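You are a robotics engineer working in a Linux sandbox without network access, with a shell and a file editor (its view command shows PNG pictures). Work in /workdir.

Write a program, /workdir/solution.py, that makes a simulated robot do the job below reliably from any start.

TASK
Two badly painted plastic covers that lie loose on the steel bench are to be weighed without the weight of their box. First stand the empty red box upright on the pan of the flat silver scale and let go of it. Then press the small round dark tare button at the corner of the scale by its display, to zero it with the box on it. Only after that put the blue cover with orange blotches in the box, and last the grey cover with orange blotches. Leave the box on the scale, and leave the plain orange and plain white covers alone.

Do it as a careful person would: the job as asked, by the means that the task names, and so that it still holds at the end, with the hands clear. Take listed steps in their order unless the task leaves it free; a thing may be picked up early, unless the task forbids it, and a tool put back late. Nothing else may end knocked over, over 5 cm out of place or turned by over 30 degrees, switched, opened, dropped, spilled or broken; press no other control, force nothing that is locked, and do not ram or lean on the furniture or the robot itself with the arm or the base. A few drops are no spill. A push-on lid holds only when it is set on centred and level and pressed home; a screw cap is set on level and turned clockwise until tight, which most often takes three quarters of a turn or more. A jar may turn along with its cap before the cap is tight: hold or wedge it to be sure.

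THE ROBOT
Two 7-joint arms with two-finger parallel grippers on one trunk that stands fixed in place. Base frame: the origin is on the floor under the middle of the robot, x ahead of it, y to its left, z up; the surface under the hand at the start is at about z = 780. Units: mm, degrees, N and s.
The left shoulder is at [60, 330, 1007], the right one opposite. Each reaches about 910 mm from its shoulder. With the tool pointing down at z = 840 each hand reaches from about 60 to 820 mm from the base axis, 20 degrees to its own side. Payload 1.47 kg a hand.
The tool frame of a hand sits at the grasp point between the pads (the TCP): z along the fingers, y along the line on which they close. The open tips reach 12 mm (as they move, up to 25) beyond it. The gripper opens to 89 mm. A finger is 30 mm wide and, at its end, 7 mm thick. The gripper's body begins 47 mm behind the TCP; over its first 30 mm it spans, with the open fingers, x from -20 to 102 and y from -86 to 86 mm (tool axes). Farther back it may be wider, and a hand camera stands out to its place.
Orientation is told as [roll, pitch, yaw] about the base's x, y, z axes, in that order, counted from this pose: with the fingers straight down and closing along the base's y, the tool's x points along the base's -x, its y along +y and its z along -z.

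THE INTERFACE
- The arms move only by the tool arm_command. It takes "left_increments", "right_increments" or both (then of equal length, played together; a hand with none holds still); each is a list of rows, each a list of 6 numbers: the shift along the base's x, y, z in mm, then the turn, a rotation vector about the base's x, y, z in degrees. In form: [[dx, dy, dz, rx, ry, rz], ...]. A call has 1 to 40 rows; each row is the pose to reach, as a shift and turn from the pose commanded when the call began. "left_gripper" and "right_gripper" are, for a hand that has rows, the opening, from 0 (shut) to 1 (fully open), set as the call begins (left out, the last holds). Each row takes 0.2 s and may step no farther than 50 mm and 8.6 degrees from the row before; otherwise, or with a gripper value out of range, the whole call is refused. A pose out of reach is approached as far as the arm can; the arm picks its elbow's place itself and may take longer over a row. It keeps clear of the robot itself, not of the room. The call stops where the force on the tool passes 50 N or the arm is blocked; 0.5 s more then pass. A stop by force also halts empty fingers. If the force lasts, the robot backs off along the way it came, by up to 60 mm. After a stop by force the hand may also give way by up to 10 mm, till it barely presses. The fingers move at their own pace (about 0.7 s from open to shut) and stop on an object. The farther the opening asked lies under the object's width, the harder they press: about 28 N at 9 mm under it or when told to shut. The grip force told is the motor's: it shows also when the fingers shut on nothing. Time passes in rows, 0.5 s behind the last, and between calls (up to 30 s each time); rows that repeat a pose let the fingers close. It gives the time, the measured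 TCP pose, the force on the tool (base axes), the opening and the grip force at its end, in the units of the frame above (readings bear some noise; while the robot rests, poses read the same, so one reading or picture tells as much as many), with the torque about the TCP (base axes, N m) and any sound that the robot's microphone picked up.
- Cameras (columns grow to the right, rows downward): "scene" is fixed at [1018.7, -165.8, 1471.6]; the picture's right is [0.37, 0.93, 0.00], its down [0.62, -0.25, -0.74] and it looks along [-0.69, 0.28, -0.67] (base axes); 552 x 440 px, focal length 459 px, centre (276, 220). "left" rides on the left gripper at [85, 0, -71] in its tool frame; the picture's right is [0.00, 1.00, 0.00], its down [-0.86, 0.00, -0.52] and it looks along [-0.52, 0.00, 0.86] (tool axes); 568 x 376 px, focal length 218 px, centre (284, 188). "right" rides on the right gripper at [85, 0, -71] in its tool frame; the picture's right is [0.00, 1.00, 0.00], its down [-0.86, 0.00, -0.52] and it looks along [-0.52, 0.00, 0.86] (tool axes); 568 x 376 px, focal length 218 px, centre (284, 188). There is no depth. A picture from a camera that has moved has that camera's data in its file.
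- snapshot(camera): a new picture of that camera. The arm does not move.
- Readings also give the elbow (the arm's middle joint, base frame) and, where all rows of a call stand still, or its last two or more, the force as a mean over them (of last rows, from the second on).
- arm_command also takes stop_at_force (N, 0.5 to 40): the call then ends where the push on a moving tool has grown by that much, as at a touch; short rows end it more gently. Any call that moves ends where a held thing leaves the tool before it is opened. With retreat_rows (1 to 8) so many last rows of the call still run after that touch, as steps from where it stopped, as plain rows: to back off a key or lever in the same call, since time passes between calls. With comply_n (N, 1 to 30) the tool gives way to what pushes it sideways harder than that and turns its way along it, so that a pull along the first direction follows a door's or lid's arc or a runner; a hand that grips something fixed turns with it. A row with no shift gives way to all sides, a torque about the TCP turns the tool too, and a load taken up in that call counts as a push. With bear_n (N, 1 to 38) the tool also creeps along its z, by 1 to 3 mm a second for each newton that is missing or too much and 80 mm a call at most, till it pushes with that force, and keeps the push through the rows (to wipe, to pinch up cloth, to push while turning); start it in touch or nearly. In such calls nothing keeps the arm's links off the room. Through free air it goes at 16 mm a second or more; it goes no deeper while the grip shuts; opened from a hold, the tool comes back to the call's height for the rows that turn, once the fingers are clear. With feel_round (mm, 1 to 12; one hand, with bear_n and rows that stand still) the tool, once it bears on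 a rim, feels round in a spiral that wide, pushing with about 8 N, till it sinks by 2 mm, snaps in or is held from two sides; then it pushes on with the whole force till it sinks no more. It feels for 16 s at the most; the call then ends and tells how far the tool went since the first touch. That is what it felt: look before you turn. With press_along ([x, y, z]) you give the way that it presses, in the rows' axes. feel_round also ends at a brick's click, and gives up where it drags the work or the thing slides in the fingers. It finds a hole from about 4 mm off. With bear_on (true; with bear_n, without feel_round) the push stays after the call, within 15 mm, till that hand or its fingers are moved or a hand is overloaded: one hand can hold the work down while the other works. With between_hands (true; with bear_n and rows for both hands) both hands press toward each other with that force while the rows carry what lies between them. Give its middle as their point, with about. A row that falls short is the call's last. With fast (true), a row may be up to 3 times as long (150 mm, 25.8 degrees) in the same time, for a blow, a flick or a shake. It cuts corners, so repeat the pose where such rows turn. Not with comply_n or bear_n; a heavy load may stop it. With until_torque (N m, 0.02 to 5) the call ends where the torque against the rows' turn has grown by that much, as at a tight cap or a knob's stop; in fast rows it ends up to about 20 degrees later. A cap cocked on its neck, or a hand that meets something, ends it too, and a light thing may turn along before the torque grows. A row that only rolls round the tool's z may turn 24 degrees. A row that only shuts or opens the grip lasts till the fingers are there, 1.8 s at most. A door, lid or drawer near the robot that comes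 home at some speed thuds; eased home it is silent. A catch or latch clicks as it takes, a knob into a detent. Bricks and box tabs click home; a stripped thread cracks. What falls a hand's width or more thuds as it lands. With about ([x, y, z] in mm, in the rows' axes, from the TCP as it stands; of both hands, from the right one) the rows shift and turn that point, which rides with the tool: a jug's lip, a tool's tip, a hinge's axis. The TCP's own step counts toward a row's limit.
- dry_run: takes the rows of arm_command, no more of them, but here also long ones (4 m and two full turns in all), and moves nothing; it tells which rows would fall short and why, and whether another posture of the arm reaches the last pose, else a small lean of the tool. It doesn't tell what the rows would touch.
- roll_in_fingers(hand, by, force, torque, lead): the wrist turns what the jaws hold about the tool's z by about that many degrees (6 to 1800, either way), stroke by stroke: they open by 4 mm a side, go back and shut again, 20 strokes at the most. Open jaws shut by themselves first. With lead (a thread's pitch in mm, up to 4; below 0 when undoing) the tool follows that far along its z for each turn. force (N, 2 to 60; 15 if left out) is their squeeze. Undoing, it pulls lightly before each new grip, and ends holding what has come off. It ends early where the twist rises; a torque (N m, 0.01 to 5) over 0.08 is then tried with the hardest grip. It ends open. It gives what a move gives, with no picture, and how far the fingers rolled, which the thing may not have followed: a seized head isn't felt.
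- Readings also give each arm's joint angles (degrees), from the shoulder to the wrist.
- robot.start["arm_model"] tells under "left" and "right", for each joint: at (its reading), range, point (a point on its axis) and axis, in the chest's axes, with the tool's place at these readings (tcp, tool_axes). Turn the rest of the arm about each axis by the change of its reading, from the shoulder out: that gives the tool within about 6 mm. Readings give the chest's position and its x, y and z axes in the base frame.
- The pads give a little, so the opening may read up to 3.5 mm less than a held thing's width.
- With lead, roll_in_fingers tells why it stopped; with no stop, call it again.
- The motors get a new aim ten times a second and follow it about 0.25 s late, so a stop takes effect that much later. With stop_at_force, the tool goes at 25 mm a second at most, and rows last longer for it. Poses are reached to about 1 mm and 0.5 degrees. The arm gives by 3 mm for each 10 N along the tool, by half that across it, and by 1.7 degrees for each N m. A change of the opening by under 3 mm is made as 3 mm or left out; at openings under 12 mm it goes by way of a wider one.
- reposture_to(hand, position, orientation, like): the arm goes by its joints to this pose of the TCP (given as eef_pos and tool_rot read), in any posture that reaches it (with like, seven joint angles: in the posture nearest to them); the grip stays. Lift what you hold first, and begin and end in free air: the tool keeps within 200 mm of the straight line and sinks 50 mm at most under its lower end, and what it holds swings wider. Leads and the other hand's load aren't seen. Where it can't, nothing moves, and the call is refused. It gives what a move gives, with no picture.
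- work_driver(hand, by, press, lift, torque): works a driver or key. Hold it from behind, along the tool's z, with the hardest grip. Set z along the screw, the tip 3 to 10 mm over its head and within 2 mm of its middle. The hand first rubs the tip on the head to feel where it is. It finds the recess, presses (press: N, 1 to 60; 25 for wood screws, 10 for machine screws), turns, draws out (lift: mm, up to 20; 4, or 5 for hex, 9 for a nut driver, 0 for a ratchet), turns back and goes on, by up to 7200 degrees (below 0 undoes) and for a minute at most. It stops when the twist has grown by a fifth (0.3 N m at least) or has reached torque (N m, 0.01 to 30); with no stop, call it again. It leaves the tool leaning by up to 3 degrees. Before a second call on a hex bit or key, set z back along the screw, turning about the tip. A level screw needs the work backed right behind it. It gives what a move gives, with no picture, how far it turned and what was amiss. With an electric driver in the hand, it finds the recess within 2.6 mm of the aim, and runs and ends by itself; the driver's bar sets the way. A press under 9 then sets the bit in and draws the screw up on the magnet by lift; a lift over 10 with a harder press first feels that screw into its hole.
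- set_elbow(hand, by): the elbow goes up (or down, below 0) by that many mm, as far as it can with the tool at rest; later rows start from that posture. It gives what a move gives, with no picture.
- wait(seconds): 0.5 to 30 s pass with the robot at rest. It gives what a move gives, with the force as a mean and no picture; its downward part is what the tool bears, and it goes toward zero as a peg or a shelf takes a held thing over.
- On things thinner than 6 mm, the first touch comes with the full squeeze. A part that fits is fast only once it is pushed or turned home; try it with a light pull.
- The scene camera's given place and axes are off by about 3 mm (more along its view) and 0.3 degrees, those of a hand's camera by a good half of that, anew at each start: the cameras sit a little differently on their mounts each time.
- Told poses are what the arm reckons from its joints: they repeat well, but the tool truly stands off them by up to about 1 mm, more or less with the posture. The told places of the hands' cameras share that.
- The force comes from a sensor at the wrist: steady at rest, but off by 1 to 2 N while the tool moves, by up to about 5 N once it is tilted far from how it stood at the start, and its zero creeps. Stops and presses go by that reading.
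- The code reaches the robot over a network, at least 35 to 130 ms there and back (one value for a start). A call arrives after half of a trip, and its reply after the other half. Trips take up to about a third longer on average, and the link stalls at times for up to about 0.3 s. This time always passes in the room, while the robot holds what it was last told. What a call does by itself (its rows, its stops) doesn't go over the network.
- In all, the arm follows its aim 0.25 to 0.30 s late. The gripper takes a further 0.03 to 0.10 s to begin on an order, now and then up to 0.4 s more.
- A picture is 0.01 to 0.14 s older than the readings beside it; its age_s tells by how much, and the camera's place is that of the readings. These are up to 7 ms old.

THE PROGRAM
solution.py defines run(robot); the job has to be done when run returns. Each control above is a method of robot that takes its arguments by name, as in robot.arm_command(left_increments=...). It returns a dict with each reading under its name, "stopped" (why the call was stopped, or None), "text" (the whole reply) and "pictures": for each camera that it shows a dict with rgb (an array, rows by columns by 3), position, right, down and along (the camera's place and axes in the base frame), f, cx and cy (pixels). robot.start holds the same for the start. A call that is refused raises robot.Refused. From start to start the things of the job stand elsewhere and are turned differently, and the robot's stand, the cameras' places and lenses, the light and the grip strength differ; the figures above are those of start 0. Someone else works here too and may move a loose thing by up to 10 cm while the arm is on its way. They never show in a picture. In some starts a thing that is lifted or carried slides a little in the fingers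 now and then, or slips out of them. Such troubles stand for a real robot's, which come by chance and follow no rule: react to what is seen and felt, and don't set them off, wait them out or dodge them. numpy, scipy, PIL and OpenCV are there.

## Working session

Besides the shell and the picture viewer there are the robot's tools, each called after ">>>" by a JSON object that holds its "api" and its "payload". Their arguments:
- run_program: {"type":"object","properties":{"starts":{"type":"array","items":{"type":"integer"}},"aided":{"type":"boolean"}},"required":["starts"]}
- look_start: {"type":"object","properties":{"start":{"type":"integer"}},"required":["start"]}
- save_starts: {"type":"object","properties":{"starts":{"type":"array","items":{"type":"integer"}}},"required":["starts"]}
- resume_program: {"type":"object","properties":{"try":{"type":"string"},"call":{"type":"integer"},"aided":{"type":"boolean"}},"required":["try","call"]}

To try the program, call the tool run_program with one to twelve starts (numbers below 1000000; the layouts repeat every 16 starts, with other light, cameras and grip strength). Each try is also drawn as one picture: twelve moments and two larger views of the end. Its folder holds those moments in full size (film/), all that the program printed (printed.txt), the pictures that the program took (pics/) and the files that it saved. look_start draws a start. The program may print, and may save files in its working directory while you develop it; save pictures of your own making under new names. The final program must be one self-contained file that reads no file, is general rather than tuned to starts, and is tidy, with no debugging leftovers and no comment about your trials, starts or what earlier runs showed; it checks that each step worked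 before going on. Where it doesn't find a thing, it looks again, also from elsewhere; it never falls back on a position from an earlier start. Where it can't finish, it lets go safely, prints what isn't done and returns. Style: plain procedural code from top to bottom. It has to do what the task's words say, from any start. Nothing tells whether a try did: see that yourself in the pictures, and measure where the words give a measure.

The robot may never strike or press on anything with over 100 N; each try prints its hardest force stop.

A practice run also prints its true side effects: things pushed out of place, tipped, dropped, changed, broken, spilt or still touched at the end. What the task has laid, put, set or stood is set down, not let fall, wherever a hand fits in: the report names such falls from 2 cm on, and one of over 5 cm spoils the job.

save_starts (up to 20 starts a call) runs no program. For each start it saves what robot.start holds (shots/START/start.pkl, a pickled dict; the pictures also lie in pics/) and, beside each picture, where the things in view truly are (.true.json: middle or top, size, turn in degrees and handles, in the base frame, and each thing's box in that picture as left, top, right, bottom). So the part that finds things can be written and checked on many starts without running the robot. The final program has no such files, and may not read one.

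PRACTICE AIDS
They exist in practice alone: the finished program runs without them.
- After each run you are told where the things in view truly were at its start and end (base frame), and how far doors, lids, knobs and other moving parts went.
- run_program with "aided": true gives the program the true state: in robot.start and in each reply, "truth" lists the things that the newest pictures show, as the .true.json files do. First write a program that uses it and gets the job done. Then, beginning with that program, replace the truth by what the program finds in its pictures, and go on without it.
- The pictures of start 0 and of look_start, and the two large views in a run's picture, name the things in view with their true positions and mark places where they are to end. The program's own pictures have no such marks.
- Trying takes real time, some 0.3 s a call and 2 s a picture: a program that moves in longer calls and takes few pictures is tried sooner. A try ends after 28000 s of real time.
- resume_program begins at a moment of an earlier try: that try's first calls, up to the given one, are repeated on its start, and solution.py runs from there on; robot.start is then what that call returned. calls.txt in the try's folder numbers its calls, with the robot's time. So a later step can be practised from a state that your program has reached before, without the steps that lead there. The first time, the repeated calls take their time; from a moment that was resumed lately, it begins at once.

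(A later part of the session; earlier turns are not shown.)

View /workdir/view/scene0.png

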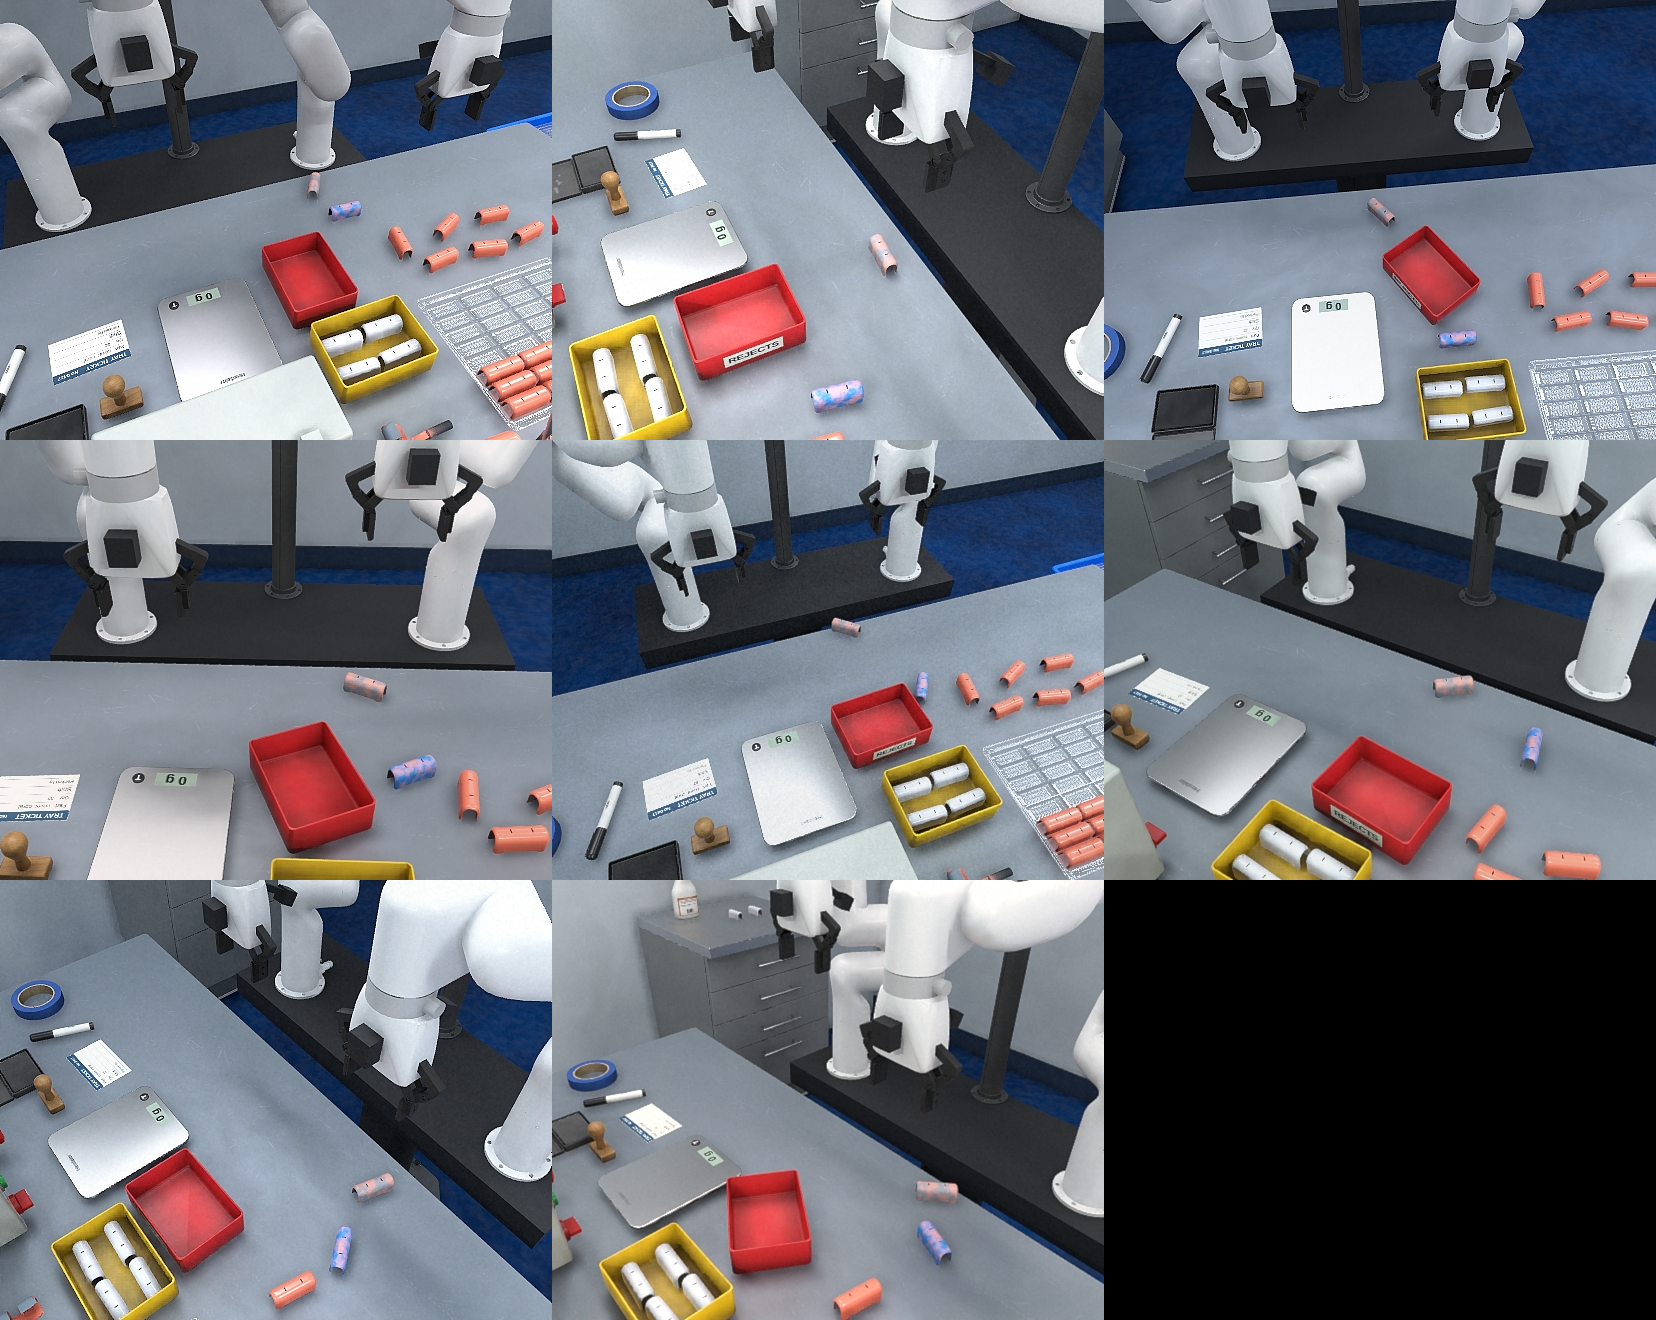

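View /workdir/view/left0.png

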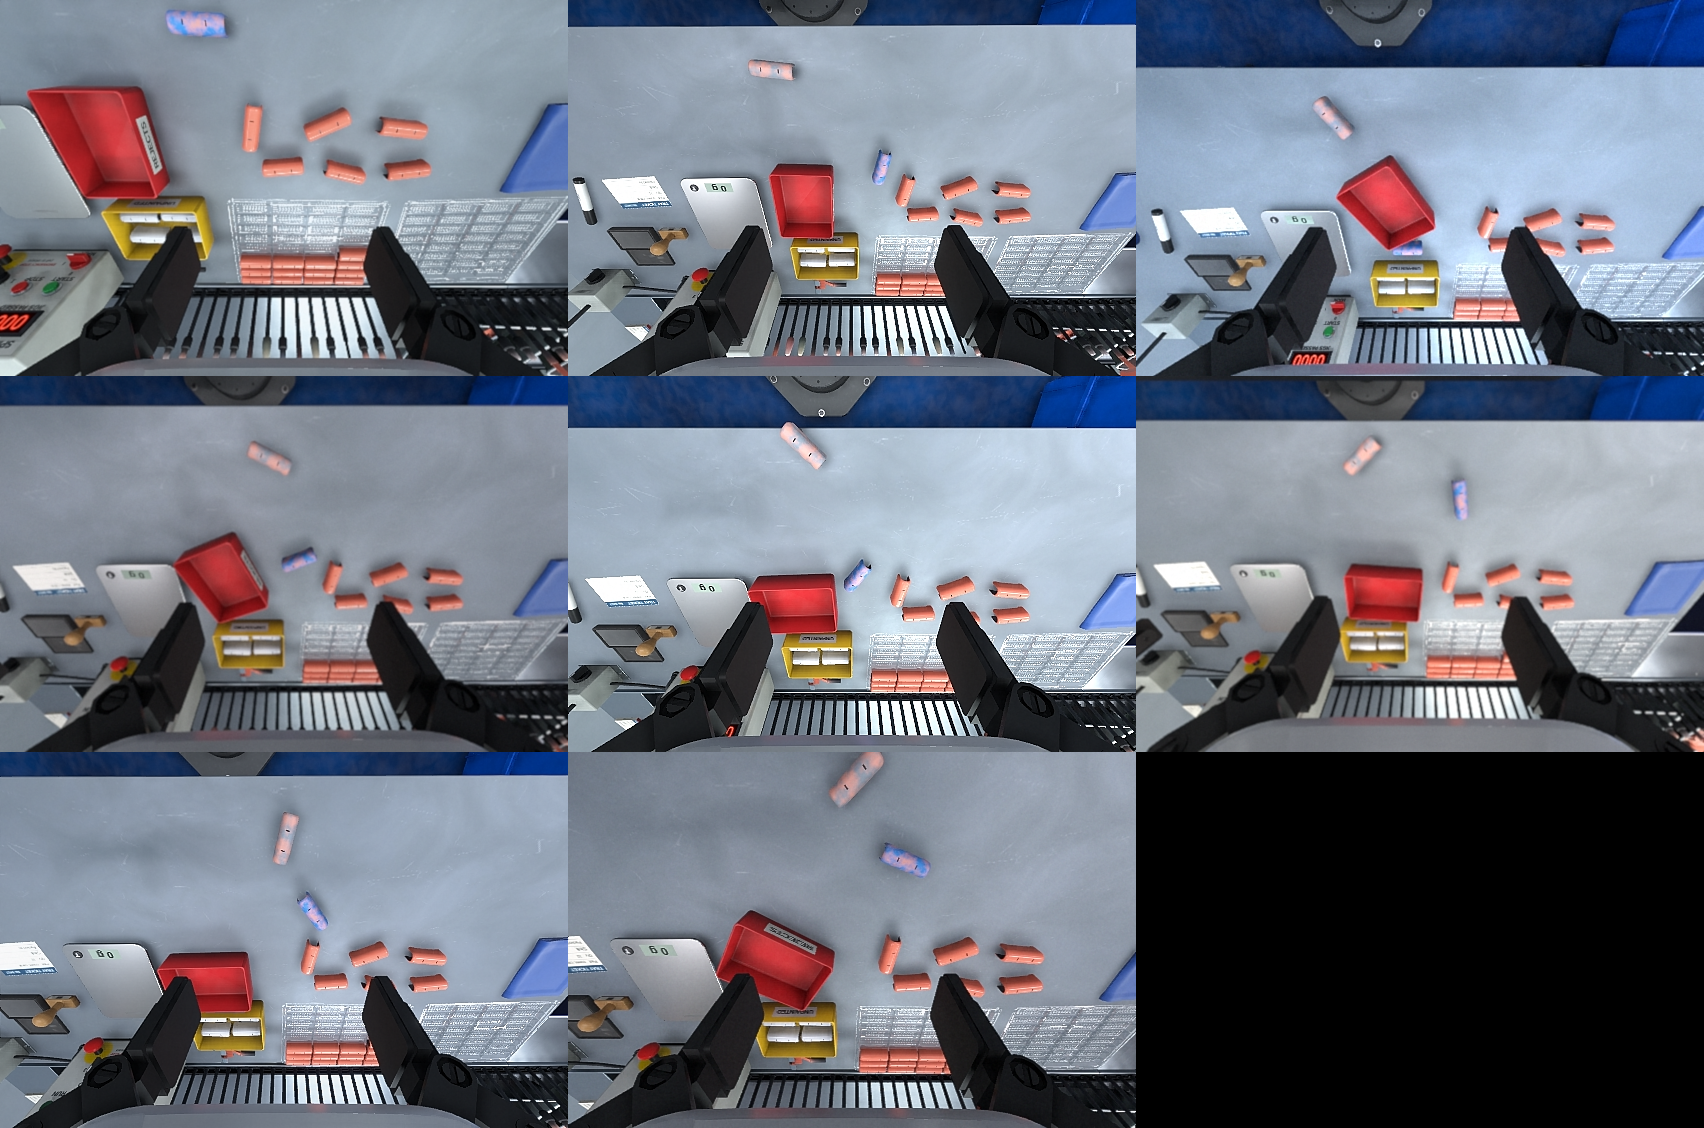

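View /workdir/view/right0.png

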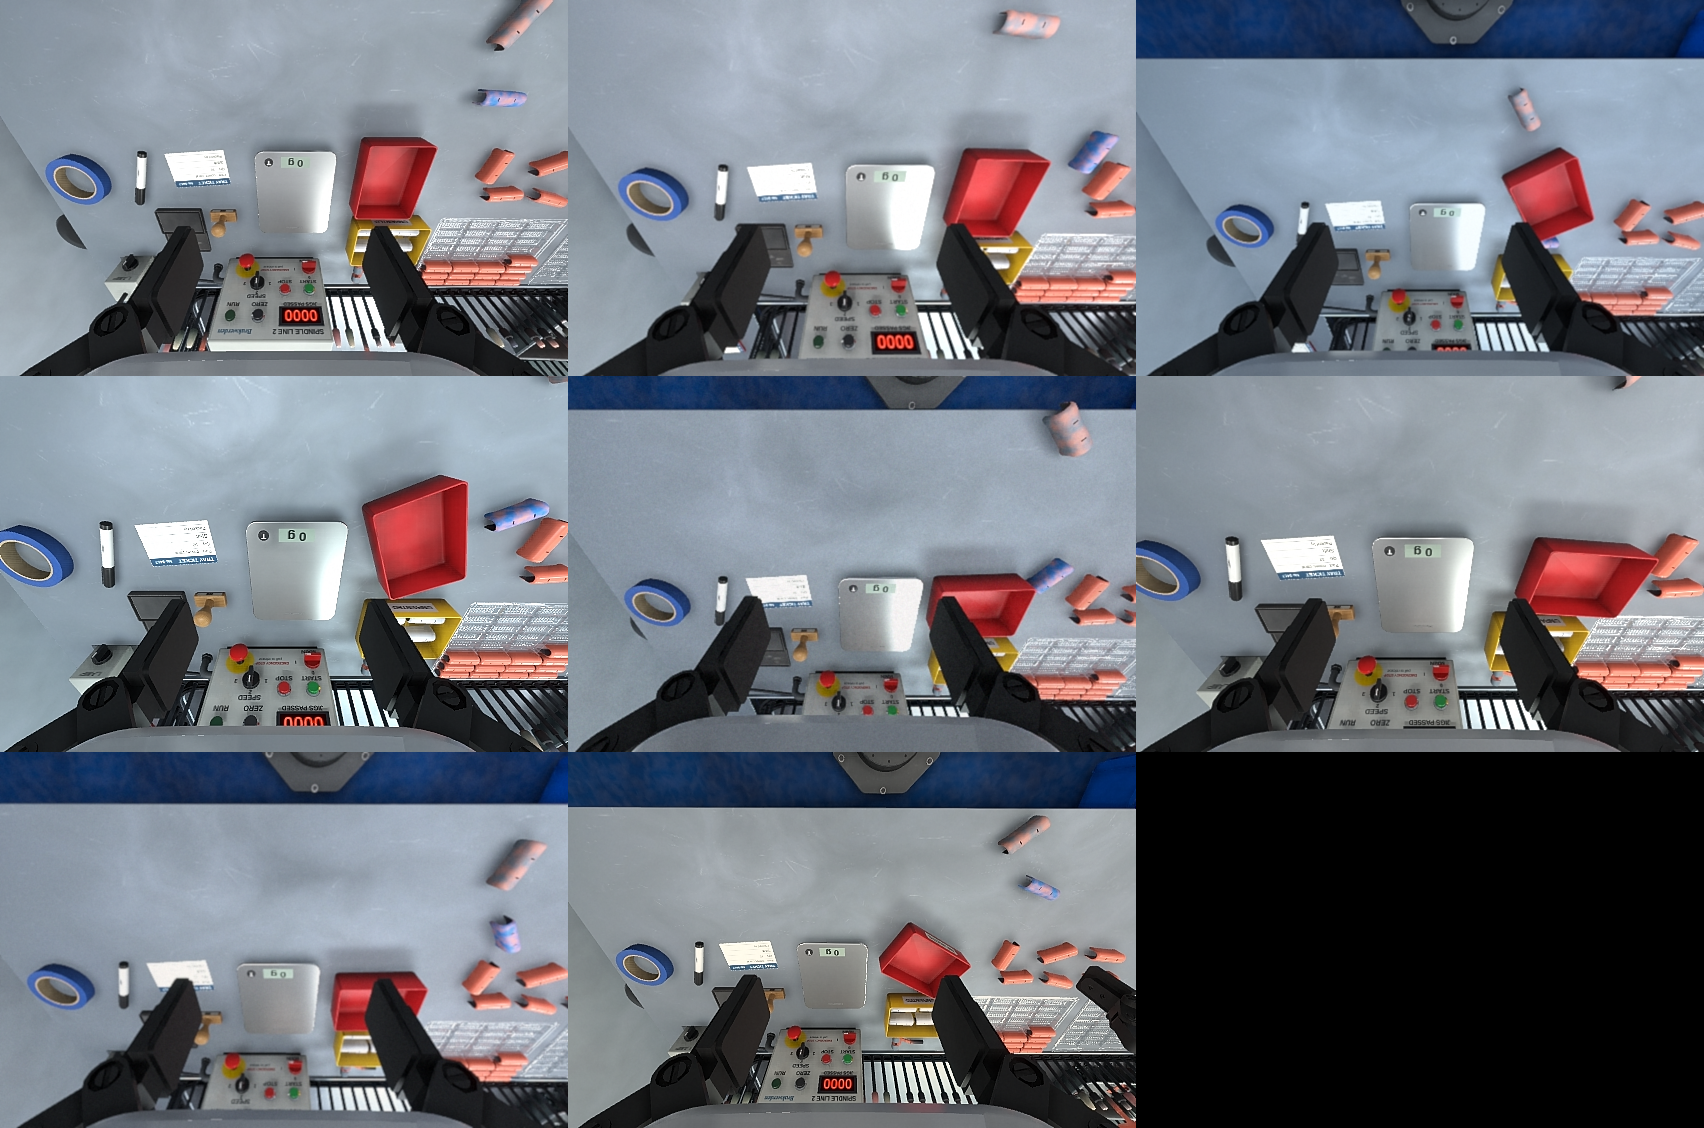

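View /workdir/view/scene1.png

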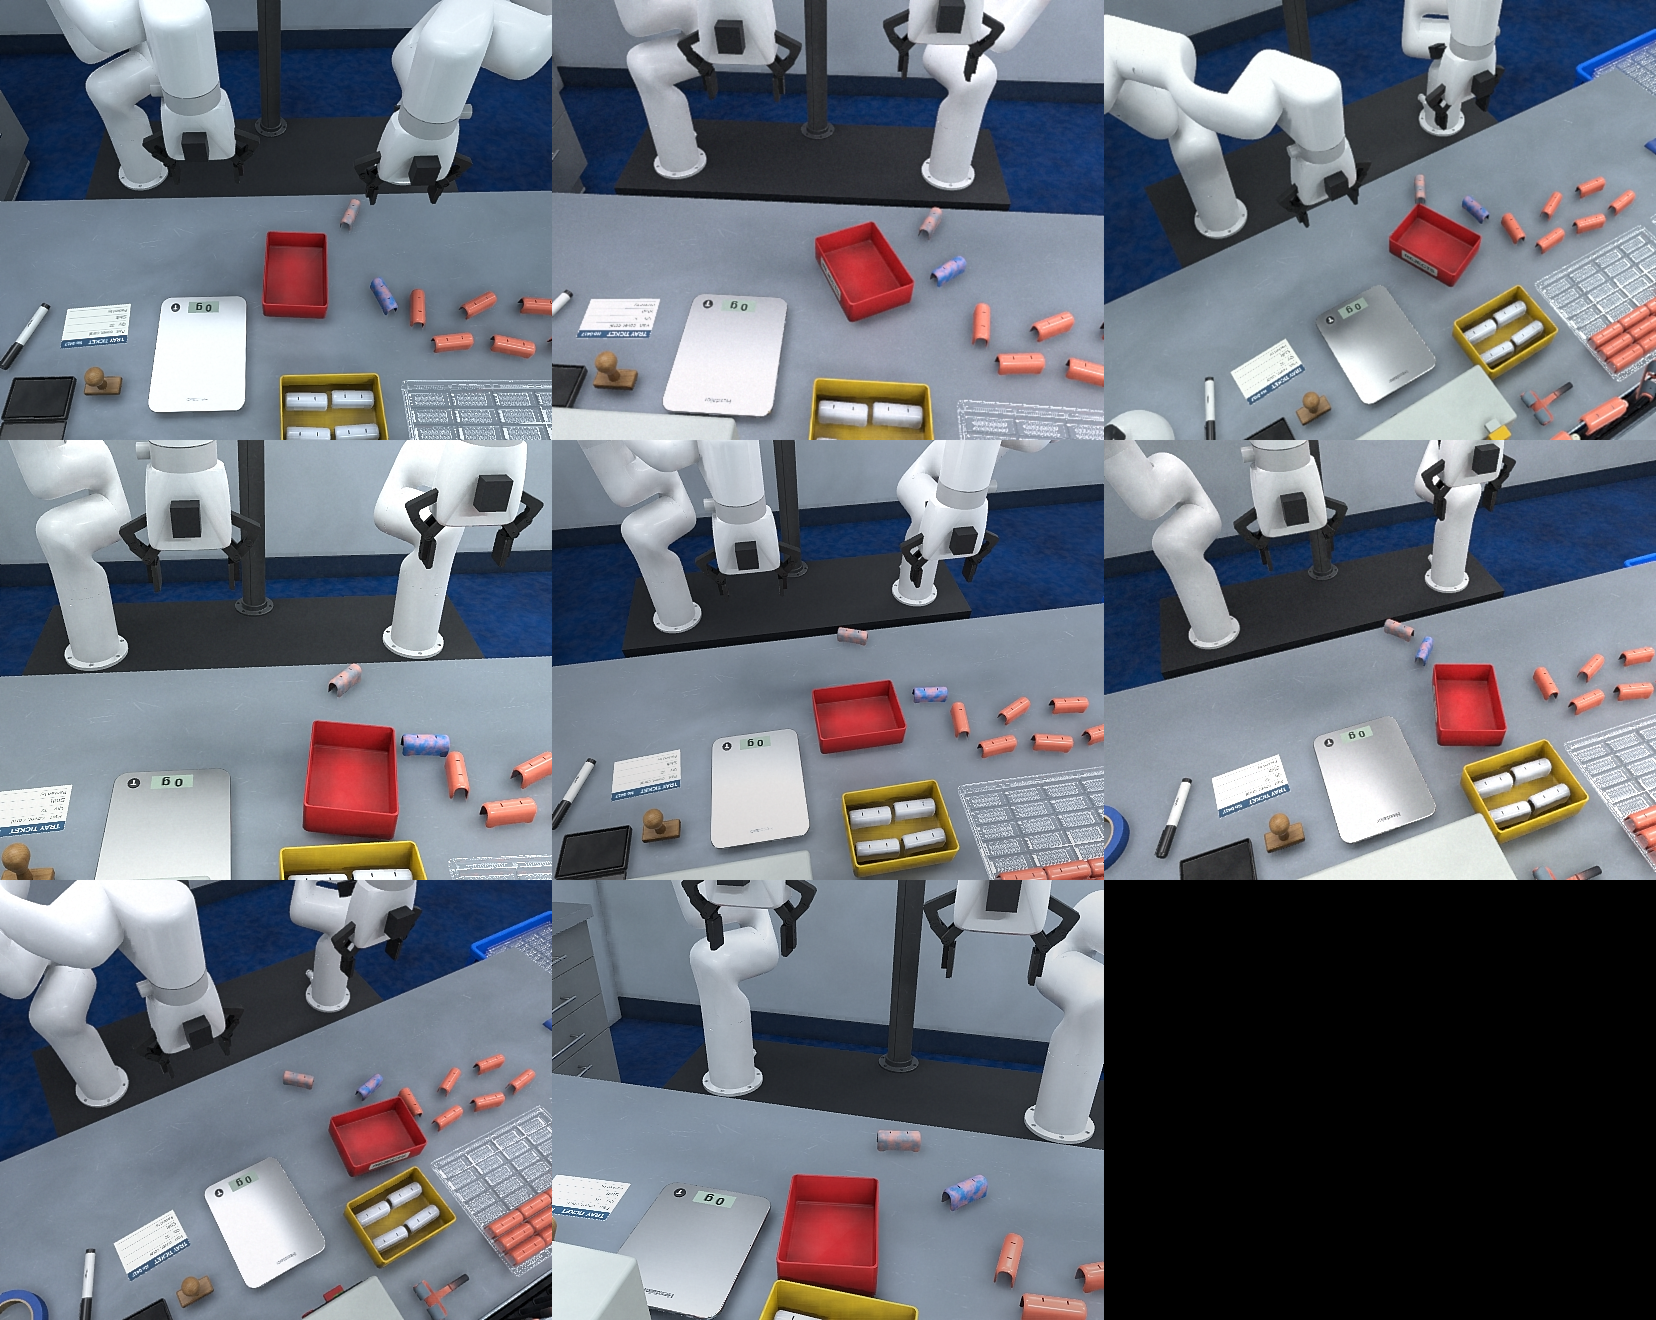

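View /workdir/view/left1.png

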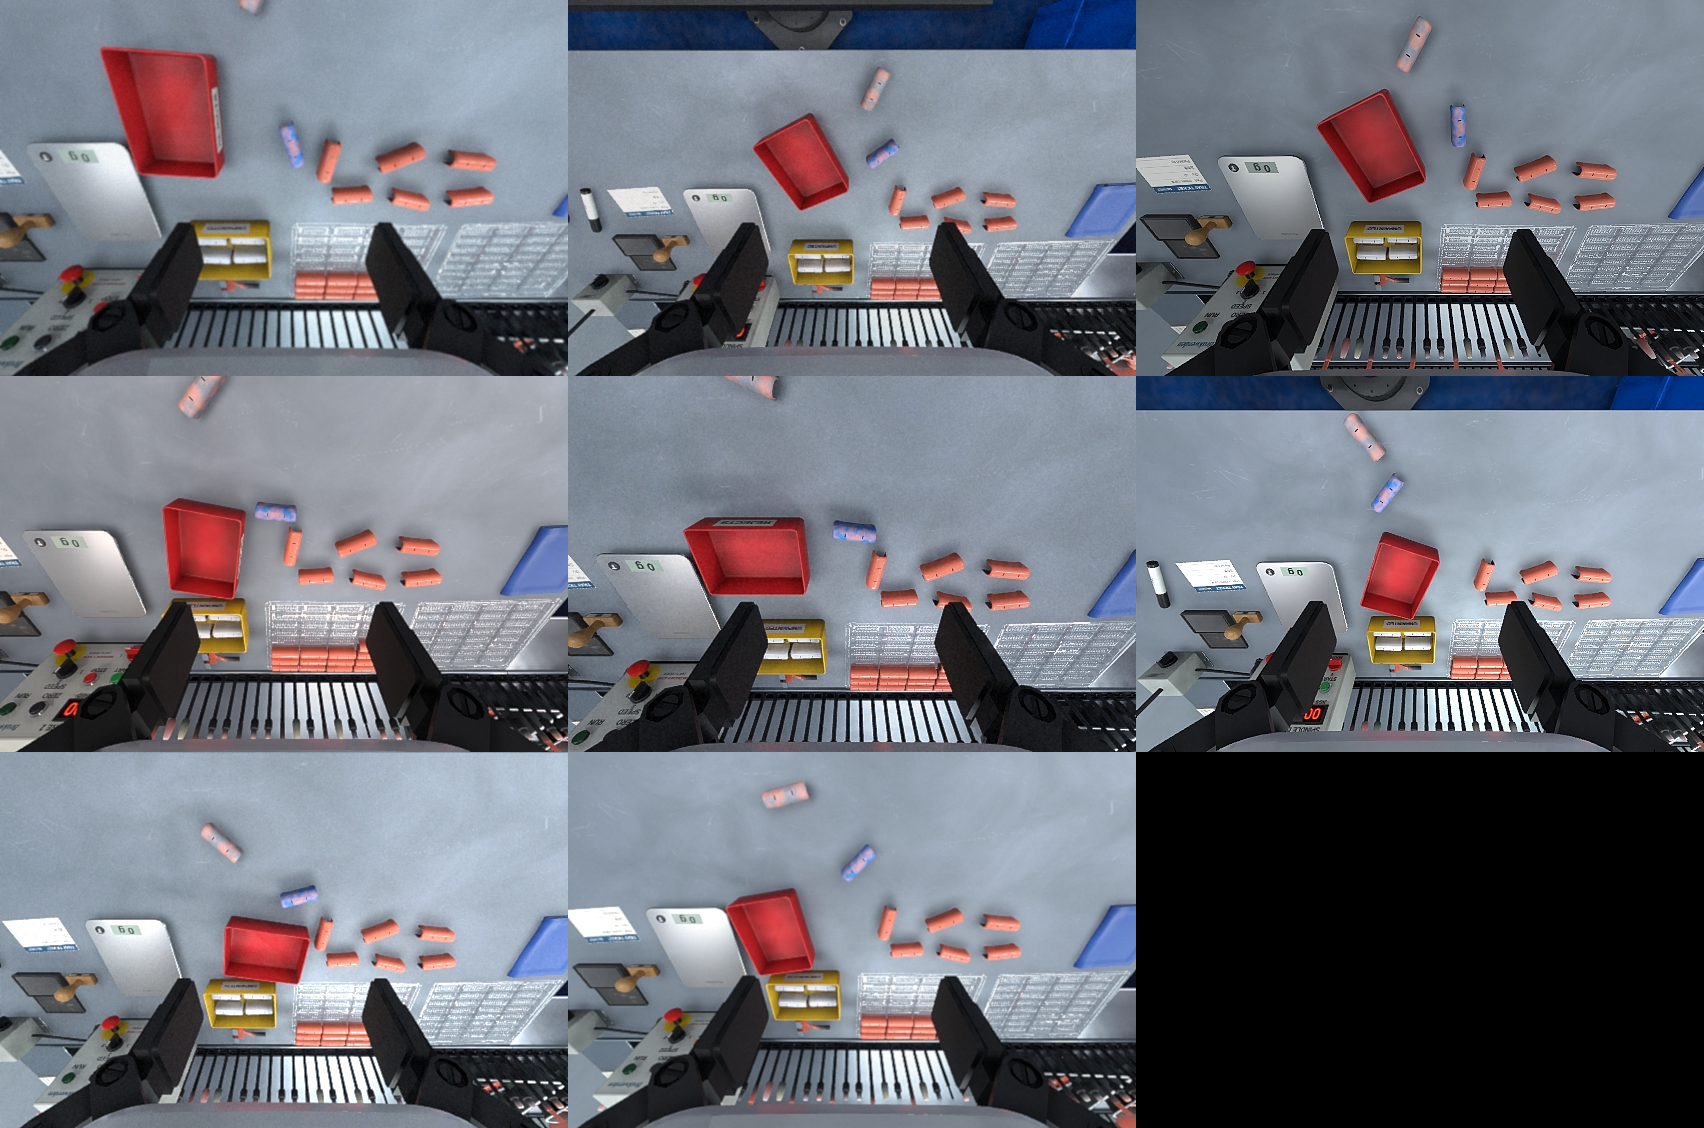

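>>> {"api": "look_start", "payload": {"start": 3}}

```text
time_s: 0.0
left_eef_pos: [350.9, 174.4, 1115.4]
left_tool_rot: [0.0, 0.0, 0.1]
left_wrist_force: [0.0, 0.0, 0.0]
left_ft_torque: [0.0, 0.0, 0.0]
left_grip_width: 88.7
left_grip_force: 0.1
left_joint angles: [62.3, -31.4, -23.8, 118.4, -12.2, 90.7, -138.5]
left_elbow: [27.0, 439.2, 1282.1]
right_eef_pos: [462.0, -164.1, 1059.8]
right_tool_rot: [0.0, 0.0, 0.0]
right_wrist_force: [0.0, 0.0, 0.0]
right_ft_torque: [0.0, 0.0, 0.0]
right_grip_width: 88.7
right_grip_force: 0.1
right_joint angles: [96.1, -22.3, -62.0, 110.3, -19.8, 81.1, -140.8]
right_elbow: [115.0, -413.2, 1288.0]
chest position: [-0.1, -0.1, 1006.9]
chest axes: [[1.0, 0.0, 0.0], [0.0, 1.0, 0.0], [0.0, 0.0, 1.0]]
pictures: runs/002_start3/pics/000_scene.png, runs/002_start3/pics/000_right.png, runs/002_start3/pics/000_left.png
```

```bash
cd /workdir; cat > solution.py <<'E'
import numpy as np, time
def run(robot):
    s=robot.start
    print(list(s.keys()))
    print([t for t in s['truth']][:2] if 'truth' in s else None)
    p=np.array(s['right_eef_pos'])
    for tgt,yaw in (((678,-190,830),0),((483,279,810),0),((417,286,810),0),((666,147,810),0),((500,0,810),60),((500,0,810),-170),((250,50,810),-90)):
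        d=np.array(tgt)-p
        r=robot.dry_run(right_increments=[[*map(float,d),0,0,yaw]])
        print(tgt,yaw,{k:v for k,v in r.items()})
    p=np.array(s['left_eef_pos'])
    for tgt,yaw in (((678,-190,830),0),((578,-90,830),0),((250,50,810),-90),((250,250,810),90)):
        d=np.array(tgt)-p
        r=robot.dry_run(left_increments=[[*map(float,d),0,0,yaw]])
        print('L',tgt,yaw,{k:v for k,v in r.items()})
    t=time.time()
    r=robot.arm_command(right_increments=[[0,0,-20*i,0,0,0] for i in range(1,4)],right_gripper=0.3)
    print(time.time()-t,r['text'],list(r.keys()),list(r['pictures']))
    t=time.time()
    r=robot.snapshot(camera='right')
    print(time.time()-t,r['text'],list(r.keys()),list(r['pictures']))
    r=robot.wait(seconds=0.5)
    print(time.time()-t,r['text'],list(r.keys()),list(r['pictures']))
E
```

```text
(no output)
```

>>> {"api": "run_program", "payload": {"starts": [3], "aided": true}}

```text
start 3: the program ran to its end; ended at 4 s after 14 calls; force stops 0; side effects: none; picture: runs/003_start3/film.png
truly, at the start (base frame, mm): red reject box middle [532.0, 52.0, 807.0], turned -157.0 degrees; parts scale pan top [628.0, -140.0, 798.0], turned -90.0 degrees; parts scale tare button middle [524.0, -195.0, 799.0], slid to -0.0 (shut 0.0, open 2.0); scrapped cover middle [492.0, 206.0, 795.0], turned -66.0 degrees; scrapped cover middle [301.0, 152.0, 795.0], turned -115.0 degrees; parts scale middle [610.0, -140.0, 789.0], turned -90.0 degrees; tray ticket middle [550.0, -350.0, 780.0], turned -86.0 degrees; rubber stamp middle [670.0, -310.0, 819.0], turned -90.0 degrees; zero button middle [810.0, -219.0, 952.0], slid to -0.0 (shut 0.0, open 5.0); loose bench cover middle [535.0, 280.0, 795.0], turned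 -10.0 degrees; stop button middle [810.0, -161.0, 891.0], slid to -0.0 (shut 0.0, open 5.0); start button middle [810.0, -104.0, 891.0], slid to -0.0 (shut 0.0, open 5.0); speed dial middle [805.0, -229.0, 873.0], turned to 0.0 degrees (shut -90.0, open 90.0); emergency stop middle [789.0, -259.0, 828.0], slid to 0.0 (shut 0.0, open 8.0); unpainted cover middle [707.0, 50.0, 799.0], turned -92.0 degrees; main switch middle [805.0, -99.0, 829.0], turned to 90.0 degrees (shut 0.0, open 90.0)
truly, at the end (base frame, mm): red reject box middle [532.0, 52.0, 807.0], turned -157.0 degrees; parts scale pan top [628.0, -140.0, 798.0], turned -90.0 degrees; parts scale tare button middle [524.0, -195.0, 799.0], slid to -0.0 (shut 0.0, open 2.0); scrapped cover middle [492.0, 206.0, 795.0], turned -66.0 degrees; scrapped cover middle [301.0, 152.0, 795.0], turned -115.0 degrees; parts scale middle [610.0, -140.0, 789.0], turned -90.0 degrees; tray ticket middle [550.0, -350.0, 780.0], turned -86.0 degrees; rubber stamp middle [670.0, -310.0, 819.0], turned -90.0 degrees; stop button middle [810.0, -161.0, 891.0], slid to -0.0 (shut 0.0, open 5.0); start button middle [810.0, -104.0, 891.0], slid to -0.0 (shut 0.0, open 5.0); speed dial middle [805.0, -229.0, 873.0], turned to 0.0 degrees (shut -90.0, open 90.0); unpainted cover middle [707.0, 50.0, 799.0], turned -92.0 degrees; emergency stop middle [789.0, -259.0, 828.0], slid to 0.0 (shut 0.0, open 8.0); loose bench cover middle [535.0, 280.0, 795.0], turned -10.0 degrees; main switch middle [805.0, -99.0, 829.0], turned to 90.0 degrees (shut 0.0, open 90.0); marker pen middle [570.0, -480.0, 789.0], turned -20.0 degrees
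truly, parts that move: parts scale tare button slides from 0 (shut) to 2 (open) mm: -0 at the start, -0 to -0 on the way, -0 at the end; zero button slides from 0 (shut) to 5 (open) mm: -0 at the start, -0 to -0 on the way, -0 at the end; stop button slides from 0 (shut) to 5 (open) mm: -0 at the start, -0 to -0 on the way, -0 at the end; start button slides from 0 (shut) to 5 (open) mm: -0 at the start, -0 to -0 on the way, -0 at the end; speed dial turns from -90 (shut) to 90 (open) degrees: 0 at the start, 0 to 0 on the way, 0 at the end; emergency stop slides from 0 (shut) to 8 (open) mm: 0 at the start, 0 to 0 on the way, 0 at the end; main switch turns from 0 (shut) to 90 (open) degrees: 90 at the start, 90 to 90 on the way, 90 at the end
.1121156215667725 time_s: 2.4
left_eef_pos: [350.9, 174.3, 1115.4]
left_tool_rot: [0.0, 0.0, 0.1]
left_wrist_force: [0.0, 0.1, 0.1]
left_ft_torque: [-0.01, 0.0, 0.0]
left_grip_width: 88.7
left_grip_force: 0.0
left_joint angles: [62.3, -31.4, -23.8, 118.4, -12.2, 90.7, -138.5]
left_elbow: [27.0, 439.2, 1282.1]
right_eef_pos: [462.3, -164.6, 1000.2]
right_tool_rot: [-0.1, 0.1, 0.0]
right_wrist_force: [-0.4, 0.0, 0.3]
right_ft_torque: [-0.01, -0.06, 0.01]
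right_grip_width: 26.8
right_grip_force: 0.1
right_joint angles: [96.1, -21.1, -65.4, 119.0, -20.3, 71.4, -141.0]
right_elbow: [115.9, -410.0, 1288.0]
right joints allow a turn about the tool's z of: [330.0, -60.0]
chest position: [-0.1, -0.2, 1006.9]
chest axes: [[1.0, 0.0, 0.0], [0.0, 1.0, 0.0001], [0.0, -0.0001, 1.0]] ['stopped', 'text', 'time_s', 'left_eef_pos', 'left_tool_rot', 'left_wrist_force', 'left_ft_torque', 'left_grip_width', 'left_grip_force', 'left_joint angles', 'left_elbow', 'right_eef_pos', 'right_tool_rot', 'right_wrist_force', 'right_ft_torque', 'right_grip_width', 'right_grip_force', 'right_joint angles', 'right_elbow', "right joints allow a turn about the tool's z of", 'chest position', 'chest axes', 'truth', 'pictures'] []
0.4703197479248047 taken ['stopped', 'text', 'taken', 'truth', 'pictures'] ['right']
1.5502166748046875 time_s: 3.6
left_eef_pos: [350.9, 174.4, 1115.4]
left_tool_rot: [0.0, 0.0, 0.1]
left_wrist_force: [0.1, 0.0, 0.1]
left_mean force: [0.01, 0.04, 0.01]
left_ft_torque: [0.0, 0.02, 0.0]
left_grip_width: 88.7
left_grip_force: 0.1
left_joint angles: [62.3, -31.4, -23.8, 118.4, -12.2, 90.7, -138.5]
left_elbow: [27.0, 439.2, 1282.1]
right_eef_pos: [462.0, -164.3, 1000.5]
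right_tool_rot: [-0.1, 0.1, 0.0]
right_wrist_force: [-0.4, 0.4, 0.5]
right_mean force: [-0.33, 0.21, 0.2]
right_ft_torque: [-0.05, -0.06, 0.0]
right_grip_width: 26.8
right_grip_force: 0.1
right_joint angles: [96.0, -21.2, -65.3, 119.0, -20.3, 71.4, -141.0]
right_elbow: [115.9, -410.0, 1288.0]
chest position: [-0.1, -0.1, 1006.9]
chest axes: [[1.0, 0.0, 0.0], [0.0, 1.0, 0.0], [0.0, 0.0, 1.0]] ['stopped', 'text', 'time_s', 'left_eef_pos', 'left_tool_rot', 'left_wrist_force', 'left_mean force', 'left_ft_torque', 'left_grip_width', 'left_grip_force', 'left_joint angles', 'left_elbow', 'right_eef_pos', 'right_tool_rot', 'right_wrist_force', 'right_mean force', 'right_ft_torque', 'right_grip_width', 'right_grip_force', 'right_joint angles', 'right_elbow', 'chest position', 'chest axes', 'truth', 'pictures'] []
```

```bash
cd /workdir; ls runs/003_start3 runs/003_start3/*/; head -14 runs/003_start3/printed.txt | cut -c1-900; cat runs/003_start3/calls.txt | cut -c1-200
```

```text
runs/003_start3:
calls.txt
film
film.png
pics
printed.txt
solution.py

runs/003_start3/film/:
00_0s.png
01_0s.png
02_0s.png
03_0s.png
04_0s.png
05_0s.png
06_4s.png
07_4s.png
08_4s.png
09_4s.png
10_4s.png
11_4s.png

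runs/003_start3/pics/:
000_left.json
000_left.png
000_right.json
000_right.png
000_scene.json
000_scene.png
013_right.json
013_right.png
['stopped', 'text', 'time_s', 'left_eef_pos', 'left_tool_rot', 'left_wrist_force', 'left_ft_torque', 'left_grip_width', 'left_grip_force', 'left_joint angles', 'left_elbow', 'right_eef_pos', 'right_tool_rot', 'right_wrist_force', 'right_ft_torque', 'right_grip_width', 'right_grip_force', 'right_joint angles', 'right_elbow', 'chest position', 'chest axes', 'truth', 'pictures', 'arm_model']
[{'name': 'red reject box', 'centre': [532.0, 52.0, 807.0], 'size': [170.0, 125.0, 55.0], 'yaw': -157.0, 'tilt': 0, 'foot_top_z': [780.0, 835.0]}, {'name': 'parts scale pan', 'top': [628.0, -140.0, 798.0], 'size': [146.0, 140.0], 'yaw': -90.0}]
(678, -190, 830) 0 {'stopped': None, 'text': 'every row is in reach', 'every row is in reach': '', 'truth': [{'name': 'red reject box', 'centre': [532.0, 52.0, 807.0], 'size': [170.0, 125.0, 55.0], 'yaw': -157.0, 'tilt': 0, 'foot_top_z': [780.0, 835.0]}, {'name': 'parts scale pan', 'top': [628.0, -140.0, 798.0], 'size': [146.0, 140.0], 'yaw': -90.0}, {'name': 'parts scale tare button', 'centre': [524.0, -195.0, 799.0], 'handles': [[524.0, -195.0, 801.0]], 'moves': 'slides', 'axis': [0.0, 0.0, -1.0], 'now': -0.0, 'shut_open': [0.0, 2.0]}, {'name': 'scrapped cover', 'centre': [492.0, 206.0, 795.0], 'size': [72.0, 25.0, 31.0], 'yaw': -66.0, 'tilt': 0, 'foot_top_z': [780.0, 811.0]}, {'name': 'scrapped cover', 'centre': [301.0, 152.0, 795.0], 'size': [72.0, 25.0, 31.0], 'yaw': -115.0, 'tilt': 0, 'foot_top_z': [780.0, 811.0]}, {'name': 'parts scale', 'centre': [610.0, -140.0, 789.0], 'size': [
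(483, 279, 810) 0 {'stopped': None, 'text': 'right hand would fall short: row 1 (row 1: the arm is stretched; short by 26.0 mm and 0.0 degrees; no clear posture reaches the last pose from here; it does with the tool turned by [30.0, 0.0, 0.0] degrees about the base axes)', 'right hand would fall short': 'row 1 (row 1: the arm is stretched; short by 26.0 mm and 0.0 degrees; no clear posture reaches the last pose from here; it does with the tool turned by [30.0, 0.0, 0.0] degrees about the base axes)', 'truth': [{'name': 'red reject box', 'centre': [532.0, 52.0, 807.0], 'size': [170.0, 125.0, 55.0], 'yaw': -157.0, 'tilt': 0, 'foot_top_z': [780.0, 835.0]}, {'name': 'parts scale pan', 'top': [628.0, -140.0, 798.0], 'size': [146.0, 140.0], 'yaw': -90.0}, {'name': 'parts scale tare button', 'centre': [524.0, -195.0, 799.0], 'handles': [[524.0, -195.0, 801.0]], 'moves': 'slides', 'axis': [0.0, 
(417, 286, 810) 0 {'stopped': None, 'text': 'right hand would fall short: row 1 (row 1: the arm would meet the other arm; short by 188.0 mm and 0.0 degrees; another posture of the arm reaches the last pose)', 'right hand would fall short': 'row 1 (row 1: the arm would meet the other arm; short by 188.0 mm and 0.0 degrees; another posture of the arm reaches the last pose)', 'truth': [{'name': 'red reject box', 'centre': [532.0, 52.0, 807.0], 'size': [170.0, 125.0, 55.0], 'yaw': -157.0, 'tilt': 0, 'foot_top_z': [780.0, 835.0]}, {'name': 'parts scale pan', 'top': [628.0, -140.0, 798.0], 'size': [146.0, 140.0], 'yaw': -90.0}, {'name': 'parts scale tare button', 'centre': [524.0, -195.0, 799.0], 'handles': [[524.0, -195.0, 801.0]], 'moves': 'slides', 'axis': [0.0, 0.0, -1.0], 'now': -0.0, 'shut_open': [0.0, 2.0]}, {'name': 'scrapped cover', 'centre': [492.0, 206.0, 795.0], 'size': [72.0, 25.0
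(666, 147, 810) 0 {'stopped': None, 'text': 'right hand would fall short: row 1 (row 1: the arm is stretched; short by 64.0 mm and 0.0 degrees; no clear posture reaches the last pose from here; it does with the tool turned by [21.0, -21.0, 0.0] degrees about the base axes)', 'right hand would fall short': 'row 1 (row 1: the arm is stretched; short by 64.0 mm and 0.0 degrees; no clear posture reaches the last pose from here; it does with the tool turned by [21.0, -21.0, 0.0] degrees about the base axes)', 'truth': [{'name': 'red reject box', 'centre': [532.0, 52.0, 807.0], 'size': [170.0, 125.0, 55.0], 'yaw': -157.0, 'tilt': 0, 'foot_top_z': [780.0, 835.0]}, {'name': 'parts scale pan', 'top': [628.0, -140.0, 798.0], 'size': [146.0, 140.0], 'yaw': -90.0}, {'name': 'parts scale tare button', 'centre': [524.0, -195.0, 799.0], 'handles': [[524.0, -195.0, 801.0]], 'moves': 'slides', 'axis': [0
(500, 0, 810) 60 {'stopped': None, 'text': 'every row is in reach', 'every row is in reach': '', 'truth': [{'name': 'red reject box', 'centre': [532.0, 52.0, 807.0], 'size': [170.0, 125.0, 55.0], 'yaw': -157.0, 'tilt': 0, 'foot_top_z': [780.0, 835.0]}, {'name': 'parts scale pan', 'top': [628.0, -140.0, 798.0], 'size': [146.0, 140.0], 'yaw': -90.0}, {'name': 'parts scale tare button', 'centre': [524.0, -195.0, 799.0], 'handles': [[524.0, -195.0, 801.0]], 'moves': 'slides', 'axis': [0.0, 0.0, -1.0], 'now': -0.0, 'shut_open': [0.0, 2.0]}, {'name': 'scrapped cover', 'centre': [492.0, 206.0, 795.0], 'size': [72.0, 25.0, 31.0], 'yaw': -66.0, 'tilt': 0, 'foot_top_z': [780.0, 811.0]}, {'name': 'scrapped cover', 'centre': [301.0, 152.0, 795.0], 'size': [72.0, 25.0, 31.0], 'yaw': -115.0, 'tilt': 0, 'foot_top_z': [780.0, 811.0]}, {'name': 'parts scale', 'centre': [610.0, -140.0, 789.0], 'size': [17
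(500, 0, 810) -170 {'stopped': None, 'text': 'every row is in reach', 'every row is in reach': '', 'truth': [{'name': 'red reject box', 'centre': [532.0, 52.0, 807.0], 'size': [170.0, 125.0, 55.0], 'yaw': -157.0, 'tilt': 0, 'foot_top_z': [780.0, 835.0]}, {'name': 'parts scale pan', 'top': [628.0, -140.0, 798.0], 'size': [146.0, 140.0], 'yaw': -90.0}, {'name': 'parts scale tare button', 'centre': [524.0, -195.0, 799.0], 'handles': [[524.0, -195.0, 801.0]], 'moves': 'slides', 'axis': [0.0, 0.0, -1.0], 'now': -0.0, 'shut_open': [0.0, 2.0]}, {'name': 'scrapped cover', 'centre': [492.0, 206.0, 795.0], 'size': [72.0, 25.0, 31.0], 'yaw': -66.0, 'tilt': 0, 'foot_top_z': [780.0, 811.0]}, {'name': 'scrapped cover', 'centre': [301.0, 152.0, 795.0], 'size': [72.0, 25.0, 31.0], 'yaw': -115.0, 'tilt': 0, 'foot_top_z': [780.0, 811.0]}, {'name': 'parts scale', 'centre': [610.0, -140.0, 789.0], 'size': [
(250, 50, 810) -90 {'stopped': None, 'text': 'every row is in reach', 'every row is in reach': '', 'truth': [{'name': 'red reject box', 'centre': [532.0, 52.0, 807.0], 'size': [170.0, 125.0, 55.0], 'yaw': -157.0, 'tilt': 0, 'foot_top_z': [780.0, 835.0]}, {'name': 'parts scale pan', 'top': [628.0, -140.0, 798.0], 'size': [146.0, 140.0], 'yaw': -90.0}, {'name': 'parts scale tare button', 'centre': [524.0, -195.0, 799.0], 'handles': [[524.0, -195.0, 801.0]], 'moves': 'slides', 'axis': [0.0, 0.0, -1.0], 'now': -0.0, 'shut_open': [0.0, 2.0]}, {'name': 'scrapped cover', 'centre': [492.0, 206.0, 795.0], 'size': [72.0, 25.0, 31.0], 'yaw': -66.0, 'tilt': 0, 'foot_top_z': [780.0, 811.0]}, {'name': 'scrapped cover', 'centre': [301.0, 152.0, 795.0], 'size': [72.0, 25.0, 31.0], 'yaw': -115.0, 'tilt': 0, 'foot_top_z': [780.0, 811.0]}, {'name': 'parts scale', 'centre': [610.0, -140.0, 789.0], 'size': [
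L (678, -190, 830) 0 {'stopped': None, 'text': 'left hand would fall short: row 1 (row 1: the arm is stretched; short by 111.0 mm and 0.0 degrees; no clear posture reaches the last pose from here)', 'left hand would fall short': 'row 1 (row 1: the arm is stretched; short by 111.0 mm and 0.0 degrees; no clear posture reaches the last pose from here)', 'truth': [{'name': 'red reject box', 'centre': [532.0, 52.0, 807.0], 'size': [170.0, 125.0, 55.0], 'yaw': -157.0, 'tilt': 0, 'foot_top_z': [780.0, 835.0]}, {'name': 'parts scale pan', 'top': [628.0, -140.0, 798.0], 'size': [146.0, 140.0], 'yaw': -90.0}, {'name': 'parts scale tare button', 'centre': [524.0, -195.0, 799.0], 'handles': [[524.0, -195.0, 801.0]], 'moves': 'slides', 'axis': [0.0, 0.0, -1.0], 'now': -0.0, 'shut_open': [0.0, 2.0]}, {'name': 'scrapped cover', 'centre': [492.0, 206.0, 795.0], 'size': [72.0, 25.0, 31.0], 'yaw': -66.0, 
L (578, -90, 830) 0 {'stopped': None, 'text': 'every row is in reach', 'every row is in reach': '', 'truth': [{'name': 'red reject box', 'centre': [532.0, 52.0, 807.0], 'size': [170.0, 125.0, 55.0], 'yaw': -157.0, 'tilt': 0, 'foot_top_z': [780.0, 835.0]}, {'name': 'parts scale pan', 'top': [628.0, -140.0, 798.0], 'size': [146.0, 140.0], 'yaw': -90.0}, {'name': 'parts scale tare button', 'centre': [524.0, -195.0, 799.0], 'handles': [[524.0, -195.0, 801.0]], 'moves': 'slides', 'axis': [0.0, 0.0, -1.0], 'now': -0.0, 'shut_open': [0.0, 2.0]}, {'name': 'scrapped cover', 'centre': [492.0, 206.0, 795.0], 'size': [72.0, 25.0, 31.0], 'yaw': -66.0, 'tilt': 0, 'foot_top_z': [780.0, 811.0]}, {'name': 'scrapped cover', 'centre': [301.0, 152.0, 795.0], 'size': [72.0, 25.0, 31.0], 'yaw': -115.0, 'tilt': 0, 'foot_top_z': [780.0, 811.0]}, {'name': 'parts scale', 'centre': [610.0, -140.0, 789.0], 'size':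 
L (250, 50, 810) -90 {'stopped': None, 'text': 'every row is in reach', 'every row is in reach': '', 'truth': [{'name': 'red reject box', 'centre': [532.0, 52.0, 807.0], 'size': [170.0, 125.0, 55.0], 'yaw': -157.0, 'tilt': 0, 'foot_top_z': [780.0, 835.0]}, {'name': 'parts scale pan', 'top': [628.0, -140.0, 798.0], 'size': [146.0, 140.0], 'yaw': -90.0}, {'name': 'parts scale tare button', 'centre': [524.0, -195.0, 799.0], 'handles': [[524.0, -195.0, 801.0]], 'moves': 'slides', 'axis': [0.0, 0.0, -1.0], 'now': -0.0, 'shut_open': [0.0, 2.0]}, {'name': 'scrapped cover', 'centre': [492.0, 206.0, 795.0], 'size': [72.0, 25.0, 31.0], 'yaw': -66.0, 'tilt': 0, 'foot_top_z': [780.0, 811.0]}, {'name': 'scrapped cover', 'centre': [301.0, 152.0, 795.0], 'size': [72.0, 25.0, 31.0], 'yaw': -115.0, 'tilt': 0, 'foot_top_z': [780.0, 811.0]}, {'name': 'parts scale', 'centre': [610.0, -140.0, 789.0], 'size':
L (250, 250, 810) 90 {'stopped': None, 'text': 'every row is in reach', 'every row is in reach': '', 'truth': [{'name': 'red reject box', 'centre': [532.0, 52.0, 807.0], 'size': [170.0, 125.0, 55.0], 'yaw': -157.0, 'tilt': 0, 'foot_top_z': [780.0, 835.0]}, {'name': 'parts scale pan', 'top': [628.0, -140.0, 798.0], 'size': [146.0, 140.0], 'yaw': -90.0}, {'name': 'parts scale tare button', 'centre': [524.0, -195.0, 799.0], 'handles': [[524.0, -195.0, 801.0]], 'moves': 'slides', 'axis': [0.0, 0.0, -1.0], 'now': -0.0, 'shut_open': [0.0, 2.0]}, {'name': 'scrapped cover', 'centre': [492.0, 206.0, 795.0], 'size': [72.0, 25.0, 31.0], 'yaw': -66.0, 'tilt': 0, 'foot_top_z': [780.0, 811.0]}, {'name': 'scrapped cover', 'centre': [301.0, 152.0, 795.0], 'size': [72.0, 25.0, 31.0], 'yaw': -115.0, 'tilt': 0, 'foot_top_z': [780.0, 811.0]}, {'name': 'parts scale', 'centre': [610.0, -140.0, 789.0], 'size':
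1.1121156215667725 time_s: 2.4
1 0.1 s dry_run
2 0.2 s dry_run
3 0.3 s dry_run
4 0.4 s dry_run
5 0.5 s dry_run
6 0.6 s dry_run
7 0.7 s dry_run
8 0.8 s dry_run
9 0.9 s dry_run
10 1.0 s dry_run
11 1.1 s dry_run
12 2.4 s arm_command
13 2.5 s snapshot
14 3.6 s wait
```

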